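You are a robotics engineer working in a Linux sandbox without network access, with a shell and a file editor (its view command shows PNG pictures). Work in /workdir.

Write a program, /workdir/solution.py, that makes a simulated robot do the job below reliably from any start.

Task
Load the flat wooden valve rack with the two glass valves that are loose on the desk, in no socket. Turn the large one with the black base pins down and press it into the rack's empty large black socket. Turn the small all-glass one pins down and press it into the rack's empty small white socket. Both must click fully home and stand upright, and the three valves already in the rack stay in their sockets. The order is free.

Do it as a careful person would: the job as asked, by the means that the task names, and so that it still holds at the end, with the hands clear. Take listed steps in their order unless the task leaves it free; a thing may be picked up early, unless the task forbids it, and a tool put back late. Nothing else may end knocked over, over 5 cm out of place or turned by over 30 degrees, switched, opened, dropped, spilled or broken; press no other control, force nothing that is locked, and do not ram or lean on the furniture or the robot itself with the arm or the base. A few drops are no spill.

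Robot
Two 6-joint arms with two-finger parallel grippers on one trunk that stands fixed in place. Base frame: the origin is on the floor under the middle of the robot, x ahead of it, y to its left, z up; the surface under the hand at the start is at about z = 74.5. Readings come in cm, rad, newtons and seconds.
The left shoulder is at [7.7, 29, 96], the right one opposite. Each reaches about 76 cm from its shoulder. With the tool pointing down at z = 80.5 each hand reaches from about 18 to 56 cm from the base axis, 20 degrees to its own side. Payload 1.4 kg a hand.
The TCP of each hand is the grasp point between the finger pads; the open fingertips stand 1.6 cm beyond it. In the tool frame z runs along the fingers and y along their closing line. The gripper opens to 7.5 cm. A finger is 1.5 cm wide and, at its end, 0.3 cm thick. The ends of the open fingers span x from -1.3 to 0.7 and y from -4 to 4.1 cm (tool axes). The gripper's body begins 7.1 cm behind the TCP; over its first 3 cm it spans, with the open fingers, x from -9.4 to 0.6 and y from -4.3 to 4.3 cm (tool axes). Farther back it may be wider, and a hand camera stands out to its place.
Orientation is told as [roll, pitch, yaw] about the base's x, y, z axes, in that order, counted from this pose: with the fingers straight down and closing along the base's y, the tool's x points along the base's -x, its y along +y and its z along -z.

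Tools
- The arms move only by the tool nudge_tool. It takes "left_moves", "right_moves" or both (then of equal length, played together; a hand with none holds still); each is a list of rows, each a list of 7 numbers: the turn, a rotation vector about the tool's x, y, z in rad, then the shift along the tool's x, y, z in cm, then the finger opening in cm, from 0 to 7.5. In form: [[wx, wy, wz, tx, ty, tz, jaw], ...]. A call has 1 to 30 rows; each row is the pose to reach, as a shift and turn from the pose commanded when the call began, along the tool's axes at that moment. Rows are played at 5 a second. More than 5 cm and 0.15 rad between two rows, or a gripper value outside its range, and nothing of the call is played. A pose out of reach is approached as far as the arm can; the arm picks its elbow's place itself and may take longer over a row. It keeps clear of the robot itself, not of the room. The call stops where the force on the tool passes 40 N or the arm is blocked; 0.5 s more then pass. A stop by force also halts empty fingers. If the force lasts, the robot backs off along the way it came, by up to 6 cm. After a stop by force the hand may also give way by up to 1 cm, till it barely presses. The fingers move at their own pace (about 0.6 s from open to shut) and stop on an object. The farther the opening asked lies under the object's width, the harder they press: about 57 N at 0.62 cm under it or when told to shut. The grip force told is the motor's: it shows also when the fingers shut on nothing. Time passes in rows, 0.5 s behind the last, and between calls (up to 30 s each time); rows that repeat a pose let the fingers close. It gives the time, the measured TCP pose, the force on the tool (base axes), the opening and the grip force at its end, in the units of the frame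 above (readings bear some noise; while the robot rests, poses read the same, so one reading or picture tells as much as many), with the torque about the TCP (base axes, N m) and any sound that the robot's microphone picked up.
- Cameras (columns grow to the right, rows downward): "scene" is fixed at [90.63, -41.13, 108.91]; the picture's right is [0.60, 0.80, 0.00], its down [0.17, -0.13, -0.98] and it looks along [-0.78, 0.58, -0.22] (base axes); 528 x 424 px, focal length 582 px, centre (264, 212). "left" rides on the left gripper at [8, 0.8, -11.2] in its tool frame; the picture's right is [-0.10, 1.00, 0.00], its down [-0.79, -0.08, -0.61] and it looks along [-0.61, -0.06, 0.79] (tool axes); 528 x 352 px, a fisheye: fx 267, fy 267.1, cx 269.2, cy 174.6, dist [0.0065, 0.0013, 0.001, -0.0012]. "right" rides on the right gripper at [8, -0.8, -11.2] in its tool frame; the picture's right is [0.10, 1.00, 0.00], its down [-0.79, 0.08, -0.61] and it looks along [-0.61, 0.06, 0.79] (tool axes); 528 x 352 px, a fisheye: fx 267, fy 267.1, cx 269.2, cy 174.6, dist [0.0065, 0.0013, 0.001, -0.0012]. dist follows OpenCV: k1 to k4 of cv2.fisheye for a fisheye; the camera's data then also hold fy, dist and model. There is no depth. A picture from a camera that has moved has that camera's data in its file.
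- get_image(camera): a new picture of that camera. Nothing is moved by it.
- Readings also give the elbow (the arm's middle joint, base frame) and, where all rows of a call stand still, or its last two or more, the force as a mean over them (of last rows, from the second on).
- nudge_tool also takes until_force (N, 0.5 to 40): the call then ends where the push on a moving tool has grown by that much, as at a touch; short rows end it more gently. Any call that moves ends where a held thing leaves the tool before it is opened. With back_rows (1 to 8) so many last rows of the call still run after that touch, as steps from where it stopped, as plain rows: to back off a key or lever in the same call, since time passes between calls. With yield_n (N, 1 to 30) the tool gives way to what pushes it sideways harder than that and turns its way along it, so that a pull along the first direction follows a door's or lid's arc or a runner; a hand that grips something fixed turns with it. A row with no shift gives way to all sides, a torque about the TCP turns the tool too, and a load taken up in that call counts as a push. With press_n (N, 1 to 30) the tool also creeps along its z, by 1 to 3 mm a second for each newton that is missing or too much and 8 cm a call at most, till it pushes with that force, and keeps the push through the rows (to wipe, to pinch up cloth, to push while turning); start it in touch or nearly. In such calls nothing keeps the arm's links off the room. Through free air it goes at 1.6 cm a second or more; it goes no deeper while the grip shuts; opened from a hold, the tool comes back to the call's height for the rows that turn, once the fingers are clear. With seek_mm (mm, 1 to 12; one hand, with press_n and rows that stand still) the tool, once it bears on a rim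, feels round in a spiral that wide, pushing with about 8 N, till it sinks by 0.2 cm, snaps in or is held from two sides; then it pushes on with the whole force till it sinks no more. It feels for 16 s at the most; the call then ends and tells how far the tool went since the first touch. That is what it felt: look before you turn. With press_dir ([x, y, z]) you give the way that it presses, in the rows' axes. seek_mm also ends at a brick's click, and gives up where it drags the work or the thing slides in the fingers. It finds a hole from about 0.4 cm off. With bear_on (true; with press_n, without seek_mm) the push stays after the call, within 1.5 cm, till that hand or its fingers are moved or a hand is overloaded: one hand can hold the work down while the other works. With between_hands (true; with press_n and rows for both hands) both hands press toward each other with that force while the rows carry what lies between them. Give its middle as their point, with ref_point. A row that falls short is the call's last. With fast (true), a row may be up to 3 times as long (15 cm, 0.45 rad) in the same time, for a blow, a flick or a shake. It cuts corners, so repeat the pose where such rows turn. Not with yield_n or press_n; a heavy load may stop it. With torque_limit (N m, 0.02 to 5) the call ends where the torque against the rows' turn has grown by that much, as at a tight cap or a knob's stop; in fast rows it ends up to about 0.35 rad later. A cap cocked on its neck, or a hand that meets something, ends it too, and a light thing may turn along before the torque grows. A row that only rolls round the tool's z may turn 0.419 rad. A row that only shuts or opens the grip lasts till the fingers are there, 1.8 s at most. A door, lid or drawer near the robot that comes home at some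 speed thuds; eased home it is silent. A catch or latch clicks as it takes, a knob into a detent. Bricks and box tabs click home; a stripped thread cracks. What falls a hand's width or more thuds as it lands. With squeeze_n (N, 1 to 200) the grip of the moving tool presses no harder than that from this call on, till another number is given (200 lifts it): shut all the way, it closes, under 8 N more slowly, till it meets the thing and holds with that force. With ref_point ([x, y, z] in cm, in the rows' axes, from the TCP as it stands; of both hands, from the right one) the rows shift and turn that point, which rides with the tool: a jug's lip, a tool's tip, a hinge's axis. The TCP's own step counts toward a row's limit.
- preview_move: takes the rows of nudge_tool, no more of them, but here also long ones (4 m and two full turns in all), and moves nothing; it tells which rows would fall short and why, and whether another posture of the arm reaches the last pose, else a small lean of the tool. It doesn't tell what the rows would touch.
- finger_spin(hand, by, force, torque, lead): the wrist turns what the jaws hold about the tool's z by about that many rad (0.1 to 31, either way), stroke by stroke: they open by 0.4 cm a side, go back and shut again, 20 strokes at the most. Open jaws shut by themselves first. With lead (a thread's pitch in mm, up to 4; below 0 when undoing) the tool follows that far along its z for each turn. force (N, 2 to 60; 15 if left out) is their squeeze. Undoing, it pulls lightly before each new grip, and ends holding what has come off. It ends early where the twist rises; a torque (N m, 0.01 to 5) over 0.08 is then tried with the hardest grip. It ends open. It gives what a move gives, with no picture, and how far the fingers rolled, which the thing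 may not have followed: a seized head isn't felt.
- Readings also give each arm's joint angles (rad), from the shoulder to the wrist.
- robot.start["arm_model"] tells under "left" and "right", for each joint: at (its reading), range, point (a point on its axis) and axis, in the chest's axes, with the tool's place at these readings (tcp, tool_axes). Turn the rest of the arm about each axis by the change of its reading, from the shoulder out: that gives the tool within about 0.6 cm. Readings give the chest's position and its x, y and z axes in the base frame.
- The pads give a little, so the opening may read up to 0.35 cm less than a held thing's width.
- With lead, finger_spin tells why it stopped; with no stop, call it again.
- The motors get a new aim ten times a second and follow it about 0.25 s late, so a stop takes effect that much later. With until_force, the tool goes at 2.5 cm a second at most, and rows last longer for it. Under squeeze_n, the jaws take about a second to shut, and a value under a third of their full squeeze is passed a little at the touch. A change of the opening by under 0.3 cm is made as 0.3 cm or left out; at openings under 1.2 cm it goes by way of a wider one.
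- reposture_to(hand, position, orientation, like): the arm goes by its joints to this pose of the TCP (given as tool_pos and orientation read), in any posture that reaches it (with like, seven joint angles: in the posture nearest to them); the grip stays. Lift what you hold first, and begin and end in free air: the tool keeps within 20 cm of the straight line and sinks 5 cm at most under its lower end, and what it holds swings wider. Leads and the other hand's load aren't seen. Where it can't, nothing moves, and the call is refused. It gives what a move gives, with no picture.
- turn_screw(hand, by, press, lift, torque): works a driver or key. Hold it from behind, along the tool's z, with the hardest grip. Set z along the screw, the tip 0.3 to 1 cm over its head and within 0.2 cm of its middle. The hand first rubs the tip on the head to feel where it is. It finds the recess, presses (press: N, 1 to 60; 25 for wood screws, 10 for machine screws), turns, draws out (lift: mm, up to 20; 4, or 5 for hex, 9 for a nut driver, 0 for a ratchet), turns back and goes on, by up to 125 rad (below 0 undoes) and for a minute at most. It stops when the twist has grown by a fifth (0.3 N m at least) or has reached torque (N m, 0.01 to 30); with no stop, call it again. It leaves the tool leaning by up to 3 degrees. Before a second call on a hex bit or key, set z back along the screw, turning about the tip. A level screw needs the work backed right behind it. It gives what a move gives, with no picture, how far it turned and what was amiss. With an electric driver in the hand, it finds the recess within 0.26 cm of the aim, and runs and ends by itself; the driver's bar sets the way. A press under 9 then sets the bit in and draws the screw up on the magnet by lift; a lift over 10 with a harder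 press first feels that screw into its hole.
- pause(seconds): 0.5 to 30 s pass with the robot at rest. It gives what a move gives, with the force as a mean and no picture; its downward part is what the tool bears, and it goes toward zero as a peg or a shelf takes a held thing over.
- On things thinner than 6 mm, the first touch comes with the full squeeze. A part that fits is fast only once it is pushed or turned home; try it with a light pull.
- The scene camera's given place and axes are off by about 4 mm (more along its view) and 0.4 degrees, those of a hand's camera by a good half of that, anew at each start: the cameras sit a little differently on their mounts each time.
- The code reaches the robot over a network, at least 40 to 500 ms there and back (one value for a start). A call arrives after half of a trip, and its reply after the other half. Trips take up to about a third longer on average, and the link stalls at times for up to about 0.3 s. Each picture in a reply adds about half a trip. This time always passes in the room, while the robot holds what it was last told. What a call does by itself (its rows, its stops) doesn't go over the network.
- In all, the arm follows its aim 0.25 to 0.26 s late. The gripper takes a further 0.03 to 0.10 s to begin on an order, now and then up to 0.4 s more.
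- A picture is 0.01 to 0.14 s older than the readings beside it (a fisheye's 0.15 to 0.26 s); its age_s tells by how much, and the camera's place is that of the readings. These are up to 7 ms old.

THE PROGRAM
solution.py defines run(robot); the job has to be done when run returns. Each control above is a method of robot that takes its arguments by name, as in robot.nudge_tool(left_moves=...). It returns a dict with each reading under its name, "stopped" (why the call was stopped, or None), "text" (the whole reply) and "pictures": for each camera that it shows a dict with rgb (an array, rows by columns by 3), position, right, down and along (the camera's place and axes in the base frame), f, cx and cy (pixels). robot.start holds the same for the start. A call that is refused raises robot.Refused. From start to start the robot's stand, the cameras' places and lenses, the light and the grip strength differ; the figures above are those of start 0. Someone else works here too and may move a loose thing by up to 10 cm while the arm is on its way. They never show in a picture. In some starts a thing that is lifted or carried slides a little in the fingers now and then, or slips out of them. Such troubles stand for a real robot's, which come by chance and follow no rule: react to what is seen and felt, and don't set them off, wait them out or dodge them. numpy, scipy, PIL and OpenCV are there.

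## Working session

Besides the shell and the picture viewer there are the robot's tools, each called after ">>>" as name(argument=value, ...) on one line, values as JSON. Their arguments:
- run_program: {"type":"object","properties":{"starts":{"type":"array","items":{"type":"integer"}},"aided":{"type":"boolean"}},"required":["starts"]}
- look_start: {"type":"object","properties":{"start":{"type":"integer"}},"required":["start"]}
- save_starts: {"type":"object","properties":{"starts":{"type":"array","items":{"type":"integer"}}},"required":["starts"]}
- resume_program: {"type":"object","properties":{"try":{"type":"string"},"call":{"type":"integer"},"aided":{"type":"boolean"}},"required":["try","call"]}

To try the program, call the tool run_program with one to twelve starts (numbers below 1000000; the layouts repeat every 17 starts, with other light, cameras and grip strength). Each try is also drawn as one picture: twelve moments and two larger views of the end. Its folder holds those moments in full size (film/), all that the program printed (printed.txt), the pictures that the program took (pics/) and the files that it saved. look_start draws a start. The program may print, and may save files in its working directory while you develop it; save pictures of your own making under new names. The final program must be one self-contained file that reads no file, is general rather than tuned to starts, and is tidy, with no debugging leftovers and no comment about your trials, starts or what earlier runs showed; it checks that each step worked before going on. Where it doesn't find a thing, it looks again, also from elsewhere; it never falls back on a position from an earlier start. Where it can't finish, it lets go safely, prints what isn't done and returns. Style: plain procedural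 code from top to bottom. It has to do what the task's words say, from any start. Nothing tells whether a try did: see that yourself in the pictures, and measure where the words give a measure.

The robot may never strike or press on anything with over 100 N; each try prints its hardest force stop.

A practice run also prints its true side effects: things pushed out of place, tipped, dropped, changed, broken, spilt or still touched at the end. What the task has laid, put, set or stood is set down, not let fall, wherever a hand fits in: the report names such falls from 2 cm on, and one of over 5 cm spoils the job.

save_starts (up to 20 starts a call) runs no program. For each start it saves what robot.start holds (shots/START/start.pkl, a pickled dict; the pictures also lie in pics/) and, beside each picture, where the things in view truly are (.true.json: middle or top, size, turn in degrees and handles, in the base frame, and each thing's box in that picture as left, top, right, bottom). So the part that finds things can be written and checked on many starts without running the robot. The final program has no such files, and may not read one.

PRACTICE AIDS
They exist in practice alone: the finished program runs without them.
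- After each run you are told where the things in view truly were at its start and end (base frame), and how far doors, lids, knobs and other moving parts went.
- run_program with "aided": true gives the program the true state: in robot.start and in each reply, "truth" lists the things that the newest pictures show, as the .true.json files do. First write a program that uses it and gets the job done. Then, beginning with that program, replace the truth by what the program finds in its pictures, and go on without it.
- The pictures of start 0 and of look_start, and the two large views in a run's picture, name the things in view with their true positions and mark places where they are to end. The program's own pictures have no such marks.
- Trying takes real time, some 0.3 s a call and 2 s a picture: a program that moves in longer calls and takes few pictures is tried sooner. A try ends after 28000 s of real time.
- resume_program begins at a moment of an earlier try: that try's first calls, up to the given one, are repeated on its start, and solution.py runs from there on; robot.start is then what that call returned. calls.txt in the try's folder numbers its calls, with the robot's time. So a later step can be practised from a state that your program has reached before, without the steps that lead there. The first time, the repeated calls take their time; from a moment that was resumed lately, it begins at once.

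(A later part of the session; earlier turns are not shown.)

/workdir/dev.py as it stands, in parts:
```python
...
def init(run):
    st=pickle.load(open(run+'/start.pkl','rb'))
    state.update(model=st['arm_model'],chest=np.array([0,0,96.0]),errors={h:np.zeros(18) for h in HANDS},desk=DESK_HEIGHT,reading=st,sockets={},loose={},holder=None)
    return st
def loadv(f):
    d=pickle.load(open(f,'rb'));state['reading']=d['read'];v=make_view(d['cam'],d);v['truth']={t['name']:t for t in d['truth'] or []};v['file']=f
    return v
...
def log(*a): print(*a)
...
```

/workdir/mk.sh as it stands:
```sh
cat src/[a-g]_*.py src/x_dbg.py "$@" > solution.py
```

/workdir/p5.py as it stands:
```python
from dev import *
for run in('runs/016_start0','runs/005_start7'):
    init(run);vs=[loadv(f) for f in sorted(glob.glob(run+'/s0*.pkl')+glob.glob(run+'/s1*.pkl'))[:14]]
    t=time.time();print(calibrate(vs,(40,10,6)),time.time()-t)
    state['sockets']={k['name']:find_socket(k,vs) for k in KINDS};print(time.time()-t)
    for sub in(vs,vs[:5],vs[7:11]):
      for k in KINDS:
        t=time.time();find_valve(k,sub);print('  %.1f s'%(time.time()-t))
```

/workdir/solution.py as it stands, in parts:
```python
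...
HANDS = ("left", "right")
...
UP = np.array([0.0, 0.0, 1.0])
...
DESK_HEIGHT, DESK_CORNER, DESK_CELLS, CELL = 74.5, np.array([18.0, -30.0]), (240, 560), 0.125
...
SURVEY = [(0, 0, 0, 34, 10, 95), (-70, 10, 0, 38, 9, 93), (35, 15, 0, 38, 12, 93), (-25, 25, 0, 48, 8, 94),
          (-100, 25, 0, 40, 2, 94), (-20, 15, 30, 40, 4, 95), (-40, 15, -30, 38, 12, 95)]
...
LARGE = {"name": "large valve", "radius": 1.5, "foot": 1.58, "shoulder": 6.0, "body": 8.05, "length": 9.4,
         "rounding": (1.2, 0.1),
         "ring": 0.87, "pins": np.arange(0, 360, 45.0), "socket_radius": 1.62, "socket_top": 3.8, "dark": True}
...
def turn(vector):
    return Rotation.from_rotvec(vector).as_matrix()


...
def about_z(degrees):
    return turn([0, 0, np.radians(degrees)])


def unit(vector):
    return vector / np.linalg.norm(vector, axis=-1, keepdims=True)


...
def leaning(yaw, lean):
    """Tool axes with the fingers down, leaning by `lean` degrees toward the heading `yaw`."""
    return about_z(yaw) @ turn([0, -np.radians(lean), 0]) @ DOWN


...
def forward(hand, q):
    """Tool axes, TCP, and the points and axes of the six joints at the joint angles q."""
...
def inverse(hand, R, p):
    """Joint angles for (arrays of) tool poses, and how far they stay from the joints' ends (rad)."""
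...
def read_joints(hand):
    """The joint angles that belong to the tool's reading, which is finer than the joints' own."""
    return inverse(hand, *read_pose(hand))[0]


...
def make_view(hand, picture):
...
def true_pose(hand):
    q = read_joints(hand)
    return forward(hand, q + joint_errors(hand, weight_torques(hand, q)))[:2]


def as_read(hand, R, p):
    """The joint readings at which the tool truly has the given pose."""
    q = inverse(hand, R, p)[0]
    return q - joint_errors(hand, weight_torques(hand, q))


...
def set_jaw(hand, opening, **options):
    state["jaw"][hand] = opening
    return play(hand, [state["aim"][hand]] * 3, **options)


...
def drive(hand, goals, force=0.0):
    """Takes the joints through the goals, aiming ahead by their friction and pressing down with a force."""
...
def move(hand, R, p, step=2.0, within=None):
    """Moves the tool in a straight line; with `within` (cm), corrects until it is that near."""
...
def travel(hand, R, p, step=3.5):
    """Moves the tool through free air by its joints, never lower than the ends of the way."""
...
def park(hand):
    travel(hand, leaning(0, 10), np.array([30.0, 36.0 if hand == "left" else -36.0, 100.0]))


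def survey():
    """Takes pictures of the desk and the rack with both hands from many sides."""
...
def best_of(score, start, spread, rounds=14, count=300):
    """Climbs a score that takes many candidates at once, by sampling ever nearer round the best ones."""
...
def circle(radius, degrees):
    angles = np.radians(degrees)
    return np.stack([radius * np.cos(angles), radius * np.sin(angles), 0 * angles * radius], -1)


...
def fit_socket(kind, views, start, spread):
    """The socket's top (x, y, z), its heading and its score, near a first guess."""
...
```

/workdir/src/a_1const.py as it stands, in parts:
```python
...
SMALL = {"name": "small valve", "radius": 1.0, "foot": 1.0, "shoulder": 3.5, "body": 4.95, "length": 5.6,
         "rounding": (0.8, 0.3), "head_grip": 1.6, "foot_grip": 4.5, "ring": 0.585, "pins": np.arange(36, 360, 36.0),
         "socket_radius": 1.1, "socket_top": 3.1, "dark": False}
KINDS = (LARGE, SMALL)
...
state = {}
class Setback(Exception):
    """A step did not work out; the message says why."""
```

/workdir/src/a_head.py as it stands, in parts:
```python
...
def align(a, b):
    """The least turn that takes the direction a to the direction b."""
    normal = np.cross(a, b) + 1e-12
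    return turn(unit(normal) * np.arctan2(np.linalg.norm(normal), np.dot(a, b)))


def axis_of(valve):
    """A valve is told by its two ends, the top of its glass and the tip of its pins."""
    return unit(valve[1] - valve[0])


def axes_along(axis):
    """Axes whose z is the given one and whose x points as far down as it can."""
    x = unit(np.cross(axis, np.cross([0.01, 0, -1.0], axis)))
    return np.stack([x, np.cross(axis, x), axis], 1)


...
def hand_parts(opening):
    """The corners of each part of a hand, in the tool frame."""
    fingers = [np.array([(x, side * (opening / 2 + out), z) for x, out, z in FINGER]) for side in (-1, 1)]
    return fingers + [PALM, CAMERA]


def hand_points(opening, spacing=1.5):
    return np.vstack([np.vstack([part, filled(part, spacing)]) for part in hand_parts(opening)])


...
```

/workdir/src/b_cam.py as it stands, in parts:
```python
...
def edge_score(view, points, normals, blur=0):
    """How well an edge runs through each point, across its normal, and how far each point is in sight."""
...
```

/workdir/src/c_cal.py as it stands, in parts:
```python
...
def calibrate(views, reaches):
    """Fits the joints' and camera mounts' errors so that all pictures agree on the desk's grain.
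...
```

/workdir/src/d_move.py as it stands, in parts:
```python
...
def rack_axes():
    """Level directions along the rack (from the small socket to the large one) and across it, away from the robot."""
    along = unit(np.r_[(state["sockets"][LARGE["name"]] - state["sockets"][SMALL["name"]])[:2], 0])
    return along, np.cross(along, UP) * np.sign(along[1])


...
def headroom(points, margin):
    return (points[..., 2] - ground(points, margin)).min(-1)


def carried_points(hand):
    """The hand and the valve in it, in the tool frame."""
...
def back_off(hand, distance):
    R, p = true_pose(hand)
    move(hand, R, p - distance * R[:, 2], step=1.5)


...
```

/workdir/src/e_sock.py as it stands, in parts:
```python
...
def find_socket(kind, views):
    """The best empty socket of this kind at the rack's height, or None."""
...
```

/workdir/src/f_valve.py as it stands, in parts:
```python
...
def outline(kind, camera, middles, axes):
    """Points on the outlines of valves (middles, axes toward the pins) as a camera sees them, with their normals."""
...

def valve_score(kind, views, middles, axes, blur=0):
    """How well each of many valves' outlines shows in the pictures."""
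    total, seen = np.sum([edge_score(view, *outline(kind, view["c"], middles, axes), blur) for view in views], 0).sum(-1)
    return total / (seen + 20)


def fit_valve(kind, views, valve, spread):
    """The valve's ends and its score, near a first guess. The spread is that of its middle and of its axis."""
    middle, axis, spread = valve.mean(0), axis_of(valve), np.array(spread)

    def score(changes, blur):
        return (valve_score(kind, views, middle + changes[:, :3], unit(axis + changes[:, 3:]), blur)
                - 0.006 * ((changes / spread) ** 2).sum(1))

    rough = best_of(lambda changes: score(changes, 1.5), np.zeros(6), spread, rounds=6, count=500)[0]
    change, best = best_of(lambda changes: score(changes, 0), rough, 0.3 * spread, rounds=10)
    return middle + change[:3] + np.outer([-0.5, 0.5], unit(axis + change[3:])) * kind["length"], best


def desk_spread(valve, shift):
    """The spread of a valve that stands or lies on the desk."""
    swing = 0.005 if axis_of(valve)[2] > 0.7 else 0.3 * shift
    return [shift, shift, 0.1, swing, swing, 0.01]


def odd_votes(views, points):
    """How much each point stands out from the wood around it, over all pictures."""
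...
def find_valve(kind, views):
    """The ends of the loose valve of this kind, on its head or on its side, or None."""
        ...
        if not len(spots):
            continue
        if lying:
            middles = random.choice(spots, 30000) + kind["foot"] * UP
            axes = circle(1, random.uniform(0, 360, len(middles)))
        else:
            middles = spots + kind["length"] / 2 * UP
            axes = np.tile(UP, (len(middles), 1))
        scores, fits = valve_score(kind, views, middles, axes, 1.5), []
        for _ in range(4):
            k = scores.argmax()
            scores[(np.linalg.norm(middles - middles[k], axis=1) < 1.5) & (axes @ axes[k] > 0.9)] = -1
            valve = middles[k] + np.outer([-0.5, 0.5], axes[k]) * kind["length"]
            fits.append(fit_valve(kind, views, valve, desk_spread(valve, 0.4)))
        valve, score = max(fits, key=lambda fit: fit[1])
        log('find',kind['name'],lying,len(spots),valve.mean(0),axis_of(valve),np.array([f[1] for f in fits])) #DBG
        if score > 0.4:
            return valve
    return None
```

```bash
cd /workdir; cat > p6.py <<'E'
from dev import *
import sys
def parts(kind,views,valve):
    out=[]
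    for v in views:
        s,seen=edge_score(v,*outline(kind,v['c'],valve.mean(0)[None],axis_of(valve)[None]))
        s,seen=s[0],seen[0]
        out.append([(np.clip(s[a:b],0,0.8).sum(),seen[a:b].sum()) for a,b in((0,16),(16,32),(32,41),(41,50))])
    return np.array(out)
FITS=[]
old=fit_valve
def fv(*a):
    r=old(*a);FITS.append(r);return r
import dev;dev.fit_valve=fv;dev.log=lambda *a:0
for run in('runs/016_start0','runs/005_start7'):
    init(run);vs=[loadv(f) for f in sorted(glob.glob(run+'/s0*.pkl')+glob.glob(run+'/s1*.pkl'))[:14]]
    calibrate(vs,(40,10,6));state['sockets']={k['name']:find_socket(k,vs) for k in KINDS}
    for sub in(vs,vs[:5],vs[7:11]):
      for k in KINDS:
        FITS.clear();find_valve(k,sub);print(k['name'],len(sub))
        for valve,s in FITS[:4]:
            P=parts(k,sub,valve);w=P[...,1]
            g=np.exp((np.log((P[...,0]+0.3)/(w+1.5))*w).sum()/w.sum())
            o=odd_votes(sub,np.linspace(valve[0],valve[1],12)[1:-1])
            print('   ',valve.mean(0)[:2],'%.2f geo %.2f seen %d odd %.2f min %.2f'%(s,g,w.sum(),o.mean(),o.min()))
E
python p6.py
```

```text
large valve 14
    [36.99  2.31] 1.23 geo 0.60 seen 608 odd 0.87 min 0.70
    [ 61.1 -10.4] 0.40 geo 0.30 seen 407 odd 0.84 min 0.71
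    [41.92 34.16] 0.25 geo 0.20 seen 354 odd 0.74 min 0.53
    [ 36.72 -11.88] 0.18 geo 0.19 seen 466 odd 0.59 min 0.17
small valve 14
    [ 37.13 -11.44] 0.95 geo 0.63 seen 494 odd 0.88 min 0.68
    [ 60.44 -11.12] 0.45 geo 0.36 seen 448 odd 0.89 min 0.85
    [ 51.46 -25.67] 0.47 geo 0.27 seen 309 odd 0.81 min 0.66
    [41.64 33.99] 0.28 geo 0.21 seen 375 odd 0.79 min 0.70
large valve 5
    [36.99  2.32] 1.09 geo 0.58 seen 203 odd 0.75 min 0.55
    [ 61.13 -10.44] 0.57 geo 0.41 seen 139 odd 0.68 min 0.50
    [42.27 33.83] 0.35 geo 0.28 seen 174 odd 0.66 min 0.42
    [19.19 -1.93] 0.41 geo 0.19 seen 100 odd 0.38 min 0.16
small valve 5
    [ 37.16 -11.45] 0.91 geo 0.66 seen 117 odd 0.69 min 0.67
    [36.67  5.43] 0.50 geo 0.31 seen 193 odd 0.50 min 0.40
    [ 60.62 -11.07] 0.51 geo 0.37 seen 157 odd 0.73 min 0.64
    [41.7 33.9] 0.36 geo 0.24 seen 200 odd 0.72 min 0.63
large valve 4
    [36.98  2.33] 1.24 geo 0.62 seen 155 odd 0.68 min 0.42
    [19.56  5.98] 0.72 geo 0.24 seen 50 odd 0.39 min 0.09
    [35.13 34.03] 0.42 geo 0.30 seen 100 odd 0.31 min 0.15
    [33.56 40.92] 0.41 geo 0.26 seen 100 odd 0.28 min 0.25
small valve 4
    [ 37.11 -11.45] 0.79 geo 0.61 seen 150 odd 0.71 min 0.47
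    [39.53  0.98] 0.42 geo 0.26 seen 200 odd 0.44 min 0.41
    [ 37.12 -11.51] 0.76 geo 0.61 seen 150 odd 0.71 min 0.45
    [35.52 39.83] 0.48 geo 0.29 seen 100 odd 0.43 min 0.33
large valve 14
    [37.91 11.1 ] 1.08 geo 0.58 seen 546 odd 0.85 min 0.62
    [42.82 42.71] 0.34 geo 0.24 seen 310 odd 0.72 min 0.56
    [19.91 -2.98] 0.15 geo 0.12 seen 200 odd 0.31 min 0.22
    [61.6  -2.42] 0.18 geo 0.26 seen 460 odd 0.78 min 0.55
small valve 14
    [37.52 -2.75] 0.72 geo 0.54 seen 590 odd 0.91 min 0.78
    [ 21.46 -20.4 ] 0.45 geo 0.23 seen 101 odd 0.15 min 0.01
    [ 51.25 -19.02] 0.33 geo 0.27 seen 472 odd 0.86 min 0.79
    [40.15 10.91] 0.30 geo 0.26 seen 586 odd 0.36 min 0.32
large valve 5
    [37.91 11.09] 0.94 geo 0.54 seen 214 odd 0.76 min 0.61
    [19.01 -2.37] 0.48 geo 0.16 seen 100 odd 0.43 min 0.12
    [ 20.09 -12.16] 0.44 geo 0.34 seen 53 odd 0.31 min 0.21
    [37.91 11.1 ] 0.84 geo 0.54 seen 214 odd 0.76 min 0.61
small valve 5
    [37.59 -2.7 ] 0.73 geo 0.55 seen 194 odd 0.80 min 0.79
    [ 50.7  -18.85] 0.41 geo 0.40 seen 115 odd 0.69 min 0.63
    [37.92 10.98] 0.43 geo 0.43 seen 218 odd 0.73 min 0.61
    [37.63 16.66] 0.26 geo 0.26 seen 200 odd 0.60 min 0.59
large valve 4
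    [37.91 11.08] 1.14 geo 0.63 seen 150 odd 0.65 min 0.10
    [20.24  5.78] 0.74 geo 0.29 seen 50 odd 0.34 min 0.05
    [56.6  27.58] 0.42 geo 0.40 seen 103 odd 0.60 min 0.52
    [20.35  5.88] 0.63 geo 0.27 seen 50 odd 0.34 min 0.04
small valve 4
    [37.51 -2.74] 0.63 geo 0.55 seen 145 odd 0.73 min 0.59
    [40.38 11.09] 0.49 geo 0.32 seen 150 odd 0.54 min 0.50
    [19.44  5.81] 0.65 geo 0.24 seen 50 odd 0.48 min 0.37
    [37.64  8.62] 0.46 geo 0.28 seen 148 odd 0.42 min 0.37
```

```bash
cd /workdir; python - <<'E'
s=open('src/f_valve.py').read()
a=s.index('def valve_score');b=s.index('def fit_valve')
s=s[:a]+'''def outline_scores(kind, views, middles, axes, blur):
    """For each picture, valve and point of its outline: how well an edge shows there, and whether it is in sight."""
    return np.stack([edge_score(view, *outline(kind, view["c"], middles, axes), blur) for view in views], 1)


def evidence(kind, views, middles, axes, blur=0):
    """How surely each of many valves is there: both of its sides and ends must show in all pictures."""
    scores, seen = outline_scores(kind, views, middles, axes, blur)
    found, seen = (np.add.reduceat(values, [0, 16, 32, 41], -1) for values in (np.clip(scores, 0, 0.8), seen))
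    logs = (seen * np.log((found + 0.3) / (seen + 1.5))).sum((0, 2))
    return np.exp((logs - 4) / (seen.sum((0, 2)) + 1))


'''+s[b:]
s=s.replace('''        return (valve_score(kind, views, middle + changes[:, :3], unit(axis + changes[:, 3:]), blur)
                - 0.006 * ((changes / spread) ** 2).sum(1))
''','''        total, seen = outline_scores(kind, views, middle + changes[:, :3], unit(axis + changes[:, 3:]), blur).sum((1, 3))
        return total / (seen + 20) - 0.006 * ((changes / spread) ** 2).sum(1)
''').replace('''    change, best = best_of(lambda changes: score(changes, 0), rough, 0.3 * spread, rounds=10)
    return middle + change[:3] + np.outer([-0.5, 0.5], unit(axis + change[3:])) * kind["length"], best
''','''    change = best_of(lambda changes: score(changes, 0), rough, 0.3 * spread, rounds=10)[0]
    middle, axis = middle + change[:3], unit(axis + change[3:])
    return middle + np.outer([-0.5, 0.5], axis) * kind["length"], evidence(kind, views, middle[None], axis[None])[0]
''').replace('valve_score(kind, views, middles, axes, 1.5), []','evidence(kind, views, middles, axes, 1.5), []').replace('score > 0.4:','score > 0.45:').replace("ends and its score","ends and the evidence for it")
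open('src/f_valve.py','w').write(s)
E
python p5.py
cat > src/g_plan.py <<'E'
# ---------------------------------------------------------------- planning

def reach_margin(hand, R, p, back):
    """How far the joints stay from their ends at a pose and at `back` cm behind it."""
    return np.minimum(inverse(hand, R, p)[1], inverse(hand, R, p - back * R[..., 2])[1])


def foot_grasp(kind, valve, roll, lean):
    """The tool's pose for taking a loose valve by its pin end, with the fingertips just off the desk."""
    R = axes_along(axis_of(valve)) @ leaning(roll, lean)
    p = valve[0] + (kind["foot_grip"] - 0.5 * np.sin(np.radians(lean)) ** 2) * axis_of(valve)
    lowest = (np.vstack(hand_parts(2 * kind["foot"] + 2)[:2]) @ R.T + p)[:, 2].min()
    return R, p - R[:, 2] * np.clip(state["desk"] + 0.35 - lowest, 0, 1.2)


def plan_pick(kind, valve, opening):
    """The hand, roll and lean that take a loose valve with the most room."""
    points, options = hand_points(opening), []
    for lean in (20, 35, 62, 75, 90, -62, -75):
        for roll in range(0, 360, 15):
            R, p = foot_grasp(kind, valve, roll, lean)
            if R[2, 2] < -0.7 and abs(R[2, 1]) < 0.1 and headroom(points @ R.T + p, 0.3) > 0.1:
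                room = sum(headroom(points @ R.T + p, margin) > 0.1 for margin in (1.5, 3.0))
                for hand in HANDS:
                    margin = reach_margin(hand, R, p, 10)
                    if margin > 0.08:
                        merit = min(margin, 0.5) + 0.1 * room - 0.005 * abs(abs(lean) - 20) + 0.35 * (hand == "right")
                        options.append((merit - 0.03 * np.abs(inverse(hand, R, p)[0][5]), hand, roll, lean))
    if not options:
        raise Setback("no hand can get at it")
    log('pick',max(options)) #DBG
    return max(options)[1:]


def plan_handover(kind, giver):
    """A low pose for the giver, and the taker's grasp of the free end in the giver's tool frame."""
    held, width, grasps = state["held"], 2 * kind["radius"], []
    axis = axis_of(held)
    inward, grip = (axis, kind["foot_grip"]) if axis[2] > 0.5 else (-axis, kind["head_grip"])
    own = cKDTree(np.vstack([hand_points(width + extra, 0.4) for extra in (0, 2)]))
    other = np.vstack([hand_points(width + extra, 0.4) for extra in (0, 2.5)])
    for roll in range(0, 360, 15):
        R, p = axes_along(inward) @ leaning(roll, 30), held[0] + grip * axis
        grasps.append((own.query(other @ R.T + p, distance_upper_bound=1.0)[0].min(initial=1.0), R, p))
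    log('gaps',np.array([g[0] for g in grasps])) #DBG
    random, count, options = np.random.default_rng(0), 60000, []
    Rs = Rotation.from_quat(random.normal(size=(count, 4))).as_matrix()
    ps = random.uniform([28, -12, state["desk"] + 10], [44, 16, state["desk"] + 28], (count, 3))
    margins = reach_margin(giver, Rs, ps, 6)
    Rs, ps, margins = Rs[margins > 0.12], ps[margins > 0.12], margins[margins > 0.12]
    points = hand_points(5.0)
    for gap, R, p in sorted(grasps, key=lambda grasp: -grasp[0])[:8]:
        Rt, pt = Rs @ R, ps + Rs @ p
        both = np.minimum(margins, reach_margin(OTHER[giver], Rt, pt, 10))
        merits = np.minimum(both, 0.25) + min(gap, 0.6) - 0.01 * ps[:, 2]
        for k in np.argsort(-merits)[:60]:
            placed = np.vstack([points @ Rs[k].T + ps[k], points @ Rt[k].T + pt[k]])
            if both[k] > 0.12 and headroom(placed, 4.0) > 3:
                options.append((merits[k], Rs[k], ps[k], R, p, grip))
                break
    if not options:
        raise Setback("the hands cannot meet")
    return max(options, key=lambda option: option[0])[1:]


def plan_viewpoint(hand, target, heading, keep_off):
    """A pose that points the tool at a target from about this heading, clear of the desk and of some points."""
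    points, others, options = hand_points(7.5), cKDTree(keep_off), []
    for swing in (0, -10, 10, -20, 20, -35):
        for lean in (40, 30, 20):
            for distance in (10, 13, 16):
                R = leaning(heading - SIDE[hand] * swing, lean)
                p = target - distance * R[:, 2]
                placed = points @ R.T + p
                if inverse(hand, R, p)[1] > 0.1 and headroom(placed, 1.5) > 2 and others.query(placed)[0].min() > 3:
                    options.append((abs(swing) + 0.7 * abs(lean - 40) + 2 * distance, R, p))
    if not options:
        raise Setback("the free hand cannot get a view of the socket")
    return min(options, key=lambda option: option[0])[1:]


def upright(heading, tip):
    """The tool's pose that holds the valve pins down with their tip at a point."""
    R = leaning(heading, 0) @ align(axis_of(state["held"]), UP)
    return R, tip - R @ state["held"][1]


def plan_heading(hand, socket):
    """The heading for pressing: along the arm as far as the valves beside the socket allow."""
    outward, across = socket - forward(hand, read_joints(hand))[2][0], rack_axes()[1]
    along_arm, square = (np.degrees(np.arctan2(v[1], v[0])) for v in (outward, across))
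    return np.clip(along_arm, square - 38, square + 38), square


E
cat > src/h_insert.py <<'E'
# ---------------------------------------------------------------- pressing a valve in

def held_valve():
    R, p = true_pose(state["holder"])
    return state["held"] @ R.T + p


def hold(hand, valve):
    """Notes where a valve is in a hand."""
    R, p = true_pose(hand)
    state["holder"], state["held"] = hand, (valve - p) @ R


def touch_down(hand, heading, spot):
    """Lowers the pins onto a spot in small steps until they bear on something."""
    move(hand, *upright(heading, spot + 0.6 * UP), step=1.0, within=0.15)
    for height in np.arange(0.3, -1.6, -0.25):
        drive(hand, [as_read(hand, *upright(heading, spot + height * UP))])
        if held_valve()[1, 2] > spot[2] + height + 0.35:
            break
    return np.r_[spot[:2], held_valve()[1, 2]]


def press_home(hand, heading, spot):
    """Presses straight down ever harder, rocking the valve a little, until it clicks."""
    for force in (3, 7, 10, 13, 16, 19, 22, 25):
        tip = np.r_[spot[:2], held_valve()[1, 2]]
        R, p = upright(heading, tip)
        rocks = [turn(vector) for vector in circle(np.radians(1.2), np.arange(0, 360, 60))] + [np.eye(3)]
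        drive(hand, [as_read(hand, rock @ R, tip + rock @ (p - tip)) for rock in rocks], force)
        log('    press',force,held_valve()[1]-spot) #DBG
        if state["clicked"]:
            break
    for force in (8, 3, 0):
        drive(hand, [as_read(hand, *upright(heading, held_valve()[1]))], force)


def feel_for_hole(hand, heading, socket, reach):
    """Sweeps the pins lightly from side to side over the socket, line by line, until the hole catches them.
    Returns where that is, or None."""
    outward = np.r_[(socket - forward(hand, read_joints(hand))[2][0])[:2], 0]
    swing, outward = (0.7 + reach) / np.linalg.norm(outward), unit(outward)
    start = touch_down(hand, heading, socket - reach * outward)
    log('    touch',start-socket) #DBG
    if start[2] < socket[2] - 0.8:
        return held_valve()[1]
    ends, advance, side, caught = [held_valve()[1]], 0.0, 0, 0
    while (ends[-1] - socket) @ outward < reach + 0.1 and advance < 2 * reach + 0.8:
        goals, last_side, side = [], side, -1 if side > 0 else 1
        for share in np.linspace(1 / 6, 1, 6):
            advance += 0 if caught else 0.013
            goals.append(as_read(hand, *upright(heading, start + advance * outward)))
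            goals[-1][0] += swing * (last_side + share * (side - last_side))
        drive(hand, goals, 1.5)
        ends.append(held_valve()[1])
        short = last_side != 0 and np.linalg.norm(ends[-1] - ends[-2]) < 0.5 + 2 * reach
        caught = caught + 1 if short or ends[-1][2] < start[2] - 0.4 else 0
        log('    sweep',np.array([(ends[-1]-socket)@outward,(ends[-1]-socket)@np.cross(UP,outward),(ends[-1]-socket)[2],np.linalg.norm(ends[-1] - ends[-2])]),caught) #DBG
        if caught == 2:
            return (ends[-1] + ends[-2]) / 2
    return None


E
cat > src/i_steps.py <<'E'
# ---------------------------------------------------------------- the steps

def pick_up(kind):
    """Takes a loose valve by its pin end, after a close look at where it now is."""
    valve = state["loose"].pop(kind["name"])
    opening = 2 * kind["foot"] + 4
    hand, roll, lean = plan_pick(kind, valve, opening)
    set_jaw(hand, 7.5)
    R, p = foot_grasp(kind, valve, roll, lean)
    travel(hand, R, p - 10 * R[:, 2])
    views = []
    for back, shift in ((5, 0.6), (0, 0.3)):
        views.append(look(hand))
        valve, sure = fit_valve(kind, views, valve, desk_spread(valve, shift))
        log('  near',valve.mean(0),axis_of(valve),sure) #DBG
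        if sure < 0.4:
            raise Setback("it is no longer where it was seen")
        R, p = foot_grasp(kind, valve, roll, lean)
        state["jaw"][hand] = opening
        move(hand, R, p - back * R[:, 2], step=1.2, within=0.3 if back else 0.15)
    width = set_jaw(hand, 0, squeeze_n=30)
    if abs(width - 2 * kind["foot"]) > 0.45:
        set_jaw(hand, opening)
        back_off(hand, 10)
        raise Setback("the fingers did not close on it")
    hold(hand, valve)
    move(hand, R, p + 4 * UP, step=1.5)


def hand_over(kind):
    """Passes the valve to the other hand, which takes it by its free end."""
    giver = state["holder"]
    taker, width = OTHER[giver], 2 * kind["foot"]
    Rg, pg, R, p, grip = plan_handover(kind, giver)
    log('handover',pg,Rg@axis_of(state['held']),reach_margin(giver,Rg,pg,6),reach_margin(taker,Rg@R,pg+Rg@p,10)) #DBG
    travel(giver, Rg, pg)
    Rg, pg = true_pose(giver)
    R, p, valve = Rg @ R, pg + Rg @ p, held_valve()
    set_jaw(taker, 7.5)
    travel(taker, R, p - 10 * R[:, 2])
    views = [look(taker)]
    move(taker, R, p - 4.5 * R[:, 2], within=0.3)
    views.append(look(taker))
    look(giver) #DBG
    seen, sure = fit_valve(kind, views, valve, [0.4, 0.4, 0.4, 0.06, 0.06, 0.06])
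    log('  offered',(seen-valve)@R,sure) #DBG
    if sure > 0.3:
        R, valve = align(axis_of(valve), axis_of(seen)) @ R, seen
    state["jaw"][taker] = width + 2.5
    move(taker, R, valve[0] + grip * axis_of(valve), step=1.0, within=0.15)
    if abs(set_jaw(taker, 0, squeeze_n=50) - width) > 0.5:
        set_jaw(taker, width + 2.5)
        back_off(taker, 10)
        raise Setback("the other hand did not get hold of it")
    hold(taker, valve)
    state["held"][:, 1] = 0
    set_jaw(giver, width + 2)
    back_off(giver, 7)
    state["jaw"][giver] = 7.5
    park(giver)


def anchored(kind, view, socket):
    """The view, shifted so that it sees the socket just where it is held to be; None if it does not show there."""
    pose, score = fit_socket(kind, [view], socket, [0.3, 0.3, 0.001, 2])
    log('  anchor',view['hand'],pose-socket,score) #DBG
    return dict(view, c=view["c"] + socket[:3] - pose[:3]) if score > 0.8 else None


def line_up(kind, hand, heading):
    """Sets the valve upright just over its socket, by what both hands' cameras see."""
    socket = state["sockets"][kind["name"]]
    for height in (3.5, 2.0, 2.0):
        move(hand, *upright(heading, socket[:3] + height * UP), step=1.5, within=0.25)
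        views = [anchored(kind, look(camera), socket) for camera in HANDS]
        if not all(views):
            raise Setback("its socket is no longer where it was seen")
        before = held_valve()
        valve, sure = fit_valve(kind, views, before, [0.3, 0.3, 0.3, 0.06, 0.06, 0.06])
        log('  lined',(valve-before)@about_z(heading),np.degrees(axis_of(valve)[:2]),sure) #DBG
        hold(hand, valve)
        if height < 3 and np.abs(valve - before).max() < 0.15:
            break


def insert(kind):
    """Carries the valve to its socket, presses it home and lets go."""
    hand, socket = state["holder"], state["sockets"][kind["name"]][:3]
    heading, square = plan_heading(hand, socket)
    R, p = upright(heading, socket)
    side = np.clip(heading + 70 * SIDE[hand], square - 45, square + 45)
    viewpoint = plan_viewpoint(OTHER[hand], socket + 2 * UP, side, np.vstack([carried_points(hand) @ R.T + p + h * UP for h in (0, 5, 10)]))
    travel(hand, R, p + 10.5 * UP)
    travel(OTHER[hand], *viewpoint)
    state["clicked"] = False
    for reach in (0.25, 0.4, 0.55):
        line_up(kind, hand, heading)
        spot = feel_for_hole(hand, heading, socket, reach)
        if spot is not None:
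            press_home(hand, heading, spot)
        if state["clicked"]:
            break
    else:
        move(hand, R, p + 10.5 * UP)
        raise Setback("it did not click into its socket")
    state["holder"] = None
    set_jaw(hand, 2 * kind["radius"] + 1.5)
    back_off(hand, 7)
    state["jaw"][hand] = 7.5
    back_off(hand, 2)
    seated = socket + np.outer([kind["body"], kind["body"] - kind["length"]], UP)
    valve, sure = fit_valve(kind, [look(camera) for camera in HANDS], seated, [0.3, 0.3, 0.3, 0.04, 0.04, 0.04])
    log('  seated',valve-seated,sure) #DBG
    park(OTHER[hand])
    park(hand)


def run(robot):
    state.update(robot=robot, reading=robot.start, model=robot.start["arm_model"], desk=DESK_HEIGHT,
                 chest=np.array(robot.start["chest position"]), sockets={}, loose={}, holder=None, clicked=False)
    state.update(errors={hand: np.zeros(18) for hand in HANDS}, lead={hand: np.zeros(6) for hand in HANDS},
                 aim={hand: read_joints(hand) for hand in HANDS}, jaw={hand: 7.5 for hand in HANDS}, goal={})
    begin(robot) #DBG
    park("left")
    views = survey("right", SURVEY) + survey("left", SURVEY)
    calibrate(views, (40, 10, 6))
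    state["sockets"] = {kind["name"]: find_socket(kind, views) for kind in KINDS}
    for kind in KINDS:
        state["loose"][kind["name"]] = find_valve(kind, views)
    for kind in KINDS:
        DBG['watch']='power valve' if kind is LARGE else 'driver valve' #DBG
        try:
            pick_up(kind)
            hand_over(kind)
            insert(kind)
        except Setback as setback:
            print(kind["name"], setback)
            log('SETBACK',setback) #DBG
            if state['holder']: return #DBG
            for h in HANDS: set_jaw(h,7.5);park(h) #DBG
            survey('right',SURVEY[:5]) #DBG
            return


E
cat > src/x_dbg.py <<'E'
import pickle,os,time
np.set_printoptions(precision=2,suppress=True,linewidth=170)
DBG={'n':0,'calls':0}
def log(*a): print(*[('%.2f'%x if isinstance(x,(float,np.floating)) else str(x).replace('\n','')) for x in a],file=open('log.txt','a'))
def trace(hand,options,moves):
    pickle.dump((hand,options,moves,{k:v for k,v in state['reading'].items() if k!='pictures'}),open('moves.pkl','ab'))
    r=state['reading'];R,p=true_pose(hand);DBG['calls']+=1
    extra=[l for l in r['text'].split('\n') if not l.startswith(('clock','left_','right_','chest','left joints','right joints'))]
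    tv=[(t['centre'],t['tilt']) for t in r.get('truth') or [] if t['name']==DBG.get('watch')]
    log('#%d %s t=%.0f'%(DBG['calls'],hand[0],r['clock']),p,'F',r[hand+'_wrist_force'],'j',r[hand+'_opening'],options or '',*tv,*extra)
def look(hand,tag='v'):
    r=state['robot'].get_image(camera=hand);DBG['n']+=1;DBG['calls']+=1
    d=dict(r['pictures'][hand]);d['read']={k:v for k,v in state['reading'].items() if k not in('pictures','arm_model')};d['truth']=r.get('truth');d['cam']=hand
    d['state']={k:state[k] for k in state if k not in('robot','reading','model','views')}
    import inspect;tag=[f.function for f in inspect.stack()[1:3] if f.function[0]!='<'][0]
    pickle.dump(d,open('s%03d_%s_%s.pkl'%(DBG['n'],hand,tag),'wb'))
    log('#%d look'%DBG['calls'],DBG['n'],hand,tag)
    return make_view(hand,d)
def begin(robot):
    pickle.dump(robot.start,open('start.pkl','wb'))
E
echo 'cat src/[a-i]_*.py src/x_dbg.py "$@" > solution.py' > mk.sh; sh mk.sh; python -c "import solution"; wc -l solution.py
```

```text
[545 365 239 215 319 360 440 581 347 241 186 297 377 438] 3.320070743560791
socket [51.72  5.42 78.32 90.5 ] [0.19 6.86 0.44 0.77 0.96 0.45]
socket [ 52.33  -5.4   77.63 233.94] [1.87 0.58 0.7  0.53 0.7  0.52]
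7.017711400985718
find large valve False 4219 [36.99  2.31 79.17] [0. 0. 1.] [0.59 0.3  0.2  0.24]
  4.6 s
find small valve False 7521 [ 37.13 -11.44  77.44] [-0.  0.  1.] [0.62 0.36 0.34 0.26]
  4.6 s
find large valve False 4938 [36.99  2.32 79.16] [ 0. -0.  1.] [0.57 0.41 0.4  0.28]
  1.4 s
find small valve False 6855 [ 37.16 -11.45  77.37] [ 0. -0.  1.] [0.64 0.34 0.38 0.31]
  1.6 s
find large valve False 5632 [36.98  2.33 79.2 ] [0. 0. 1.] [0.6  0.29 0.25 0.25]
  1.3 s
find small valve False 7835 [ 37.11 -11.45  77.39] [-0.  0.  1.] [0.6  0.59 0.33 0.36]
  1.4 s
[562 382 275 221 323 385 484 583 322 186 184 332 310 401] 3.2190005779266357
socket [52.82 13.68 78.32 -1.54] [0.26 0.82 0.6  5.74 0.69 0.71]
socket [ 53.01   2.79  77.64 231.68] [2.01 0.45 0.94 0.72 0.42 0.39]
6.982202053070068
find large valve False 4508 [37.91 11.1  79.24] [-0.  0.  1.] [0.57 0.25 0.29 0.23]
  4.7 s
find small valve False 7490 [37.52 -2.75 77.38] [-0.  0.  1.] [0.54 0.25 0.27 0.27]
  4.9 s
find large valve False 5671 [37.91 11.08 79.23] [-0.  0.  1.] [0.53 0.34 0.3  0.31]
  1.6 s
find small valve False 7592 [37.59 -2.7  77.37] [-0.  0.  1.] [0.54 0.39 0.42 0.28]
  1.7 s
find large valve False 4208 [37.91 11.08 79.2 ] [-0.  0.  1.] [0.62 0.41 0.35 0.47]
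  1.3 s
find small valve False 7428 [37.51 -2.74 77.38] [0. 0. 1.] [0.54 0.31 0.31 0.33]
  1.3 s
1086 solution.py
```

```bash
cd /workdir; rm src/g_insert.py; sh mk.sh; wc -l src/*; cat > p7.py <<'E'
from dev import *
st=init('runs/016_start0');print(st['chest position'])
for dy in(0,10):
  state['sockets']={LARGE['name']:np.array([53,5+dy,78.3,0]),SMALL['name']:np.array([53.5,-6+dy,77.6,0])}
  for k,y in((LARGE,2),(SMALL,-12)):
   for lying in(0,1):
    ax=UP if not lying else circle(1,np.array(70.));mid=np.array([38,y+dy,74.5+(k['foot'] if lying else k['length']/2)])
    valve=mid+np.outer([-.5,.5],ax)*k['length'];t=time.time()
    h,roll,lean=plan_pick(k,valve,2*k['foot']+4);R,p=foot_grasp(k,valve,roll,lean)
    state['holder']=h;state['held']=(valve-p)@R
    Rg,pg,R2,p2,grip=plan_handover(k,h);print(' ho',pg,Rg@axis_of(state['held']),reach_margin(h,Rg,pg,6),reach_margin(OTHER[h],Rg@R2,pg+Rg@p2,10))
    state['held']=(state['held']-p2)@R2;h=state['holder']=OTHER[h];socket=state['sockets'][k['name']][:3]
    heading,square=plan_heading(h,socket);R,p=upright(heading,socket)
    side = np.clip(heading + 70 * SIDE[h], square - 45, square + 45)
    vp=plan_viewpoint(OTHER[h], socket + 2 * UP, side, np.vstack([carried_points(h) @ R.T + p + hh * UP for hh in (0, 5, 10)]))
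    print(' ins',round(heading),inverse(h,R,p)[1].round(2),inverse(h,R,p+10*UP)[1].round(2),'view',vp[1],vp[0][:,2],'%.1fs'%(time.time()-t))
E
python p7.py | cut -c1-170
```

```text
   20 src/a_0.py
   41 src/a_1const.py
  131 src/a_head.py
  118 src/b_cam.py
  101 src/c_cal.py
  144 src/d_move.py
   59 src/e_sock.py
   97 src/f_valve.py
   94 src/g_plan.py
   63 src/h_insert.py
  144 src/i_steps.py
   20 src/x_dbg.py
 1032 total
[0.0, -0.0, 95.99]
pick (np.float64(1.0499990231866738), 'right', 45, 20)
gaps [1. 1. 1. 1. 1. 1. 1. 1. 1. 1. 1. 1. 1. 1. 1. 1. 1. 1. 1. 1. 1. 1. 1. 1.]
 ho [34.73 11.22 93.85] [-0.07 -1.    0.04] 0.22357119125130365 0.3326772084716567Traceback (most recent call last):
  File "/workdir/p7.py", line 15, in <module>
    vp=plan_viewpoint(OTHER[h], socket + 2 * UP, side, np.vstack([carried_points(h) @ R.T + p + hh * UP for hh in (0, 5, 10)]))
  File "<string>", line 789, in plan_viewpoint
dev.Setback: the free hand cannot get a view of the socket
```

```bash
cd /workdir; python - <<'E'
s=open('src/g_plan.py').read()
s=s.replace("for lean in (40, 30, 20):\n            for distance in (10, 13, 16):","for lean in (45, 35, 25):\n            for distance in (12, 14, 16, 18, 21):").replace("abs(swing) + 0.7 * abs(lean - 40) + 2 * distance","abs(swing) + 0.3 * abs(lean - 35) + 2 * distance").replace(".min() > 3:",".min() > 2.5:")
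s=s.replace("    log('pick',max(options)) #DBG","    log('pick',*max(options)) #DBG").replace("    log('gaps',np.array([g[0] for g in grasps])) #DBG\n","    log('gaps',[int(10*g[0]) for g in grasps]) #DBG\n")
open('src/g_plan.py','w').write(s)
s=open('src/i_steps.py').read()
a=s.index("    viewpoint = plan_viewpoint");b=s.index('    state["clicked"] = False')
s=s[:a]+'''    before = 4 * UP - circle(9, np.array(heading))
    way = np.vstack([carried_points(hand) @ R.T + p + offset for offset in (0, 4 * UP, before)])
    viewpoint = plan_viewpoint(OTHER[hand], socket + 2 * UP, side, way)
    travel(hand, R, p + before)
    travel(OTHER[hand], *viewpoint)
'''+s[b:]
s=s.replace("move(hand, R, p + 10.5 * UP)","move(hand, R, p + 4 * UP)\n        move(hand, R, p + before)")
open('src/i_steps.py','w').write(s)
E
sed -i 's/p + hh \* UP for hh in (0, 5, 10)/p + o for o in (0, 4*UP,4*UP-circle(9,np.array(heading)))/; s/vp\[1\],vp\[0\]\[:,2\]/vp[1],vp[0][:,2],np.linalg.norm(vp[1]-socket-2*UP).round()/' p7.py; python p7.py | cut -c1-170
```

```text
[0.0, -0.0, 95.99]
pick 1.0499990231866738 right 45 20
gaps [10, 10, 10, 10, 10, 10, 10, 10, 10, 10, 10, 10, 10, 10, 10, 10, 10, 10, 10, 10, 10, 10, 10, 10]
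 ho [34.73 11.22 93.85] [-0.07 -1.    0.04] 0.22357119125130365 0.3326772084716567
 ins -28 0.85 0.51 view [43.54 -3.52 93.03] [ 0.53  0.47 -0.71] 18.0 0.3s
pick 0.3879574084319002 left 180 -75
gaps [10, 9, 6, 5, 5, 10, 8, 5, 6, 7, 5, 5, 8, 5, 5, 7, 6, 5, 8, 10, 5, 5, 6, 9]
 ho [35.21  3.01 84.61] [-0.54  0.73 -0.42] 0.4196790453546049 0.662699006298106
 ins 37 0.32 -1.13 view [42.37 11.99 93.03] [ 0.59 -0.39 -0.71] 18.0 0.2s
pick 1.0496687666088815 right 30 20
gaps [2, 1, 1, 0, 1, 1, 1, 4, 3, 1, 0, 1, 1, 1, 0, 1, 3, 4, 1, 1, 1, 0, 1, 1]
 ho [37.56 14.76 88.06] [ 0.25 -0.95  0.17] 0.36779476252369125 0.24958589192769431
 ins -35 0.28 -1.09 view [ 43.02 -13.23  92.33] [ 0.58  0.4  -0.71] 18.0 0.3s
pick 0.6814790447544643 right 0 90
gaps [3, 1, 0, 1, 1, 4, 3, 1, 1, 1, 1, 0, 0, 0, 1, 1, 1, 1, 3, 4, 1, 1, 0, 1]
 ho [34.49 -5.32 84.65] [ 0.82 -0.15 -0.56] 0.3857357482063939 0.45142772401618636
 ins -35 0.28 -1.09 view [ 43.02 -13.23  92.33] [ 0.58  0.4  -0.71] 18.0 0.2s
pick 1.0462939306812096 right 60 20
gaps [10, 10, 10, 10, 10, 10, 10, 10, 10, 10, 10, 10, 10, 10, 10, 10, 10, 10, 10, 10, 10, 10, 10, 10]
 ho [34.73 11.22 93.85] [-0.07 -1.    0.04] 0.22357119125130365 0.3326772084716567
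 ins -18 1.1 0.74 view [44.42  5.6  93.03] [ 0.48  0.52 -0.71] 18.0 0.3s
pick 0.3812496812908829 left 180 -75
gaps [10, 9, 6, 5, 5, 10, 8, 5, 6, 7, 5, 5, 8, 5, 5, 7, 6, 5, 8, 10, 5, 5, 6, 9]
 ho [35.21  3.01 84.61] [-0.54  0.73 -0.42] 0.4196790453546049 0.6626990062981059
 ins 41 -1.37 -1.63 view [41.91 21.25 93.03] [ 0.62 -0.35 -0.71] 18.0 0.2s
pick 1.0480505958822164 right 45 20
gaps [2, 1, 1, 0, 1, 1, 1, 4, 3, 1, 0, 1, 1, 1, 0, 1, 3, 4, 1, 1, 1, 0, 1, 1]
 ho [37.56 14.76 88.06] [ 0.25 -0.95  0.17] 0.36779476252369125 0.24958589192769431
 ins -29 0.84 0.58 view [43.94 -4.4  92.33] [ 0.53  0.47 -0.71] 18.0 0.3s
pick 0.48912553975923667 right 0 90
gaps [3, 1, 0, 1, 1, 4, 3, 1, 1, 1, 1, 0, 0, 0, 1, 1, 1, 1, 3, 4, 1, 1, 0, 1]
 ho [34.49 -5.32 84.65] [ 0.82 -0.15 -0.56] 0.3857357482063939 0.45142772401618636
 ins -29 0.84 0.58 view [43.94 -4.4  92.33] [ 0.53  0.47 -0.71] 18.0 0.3s
```

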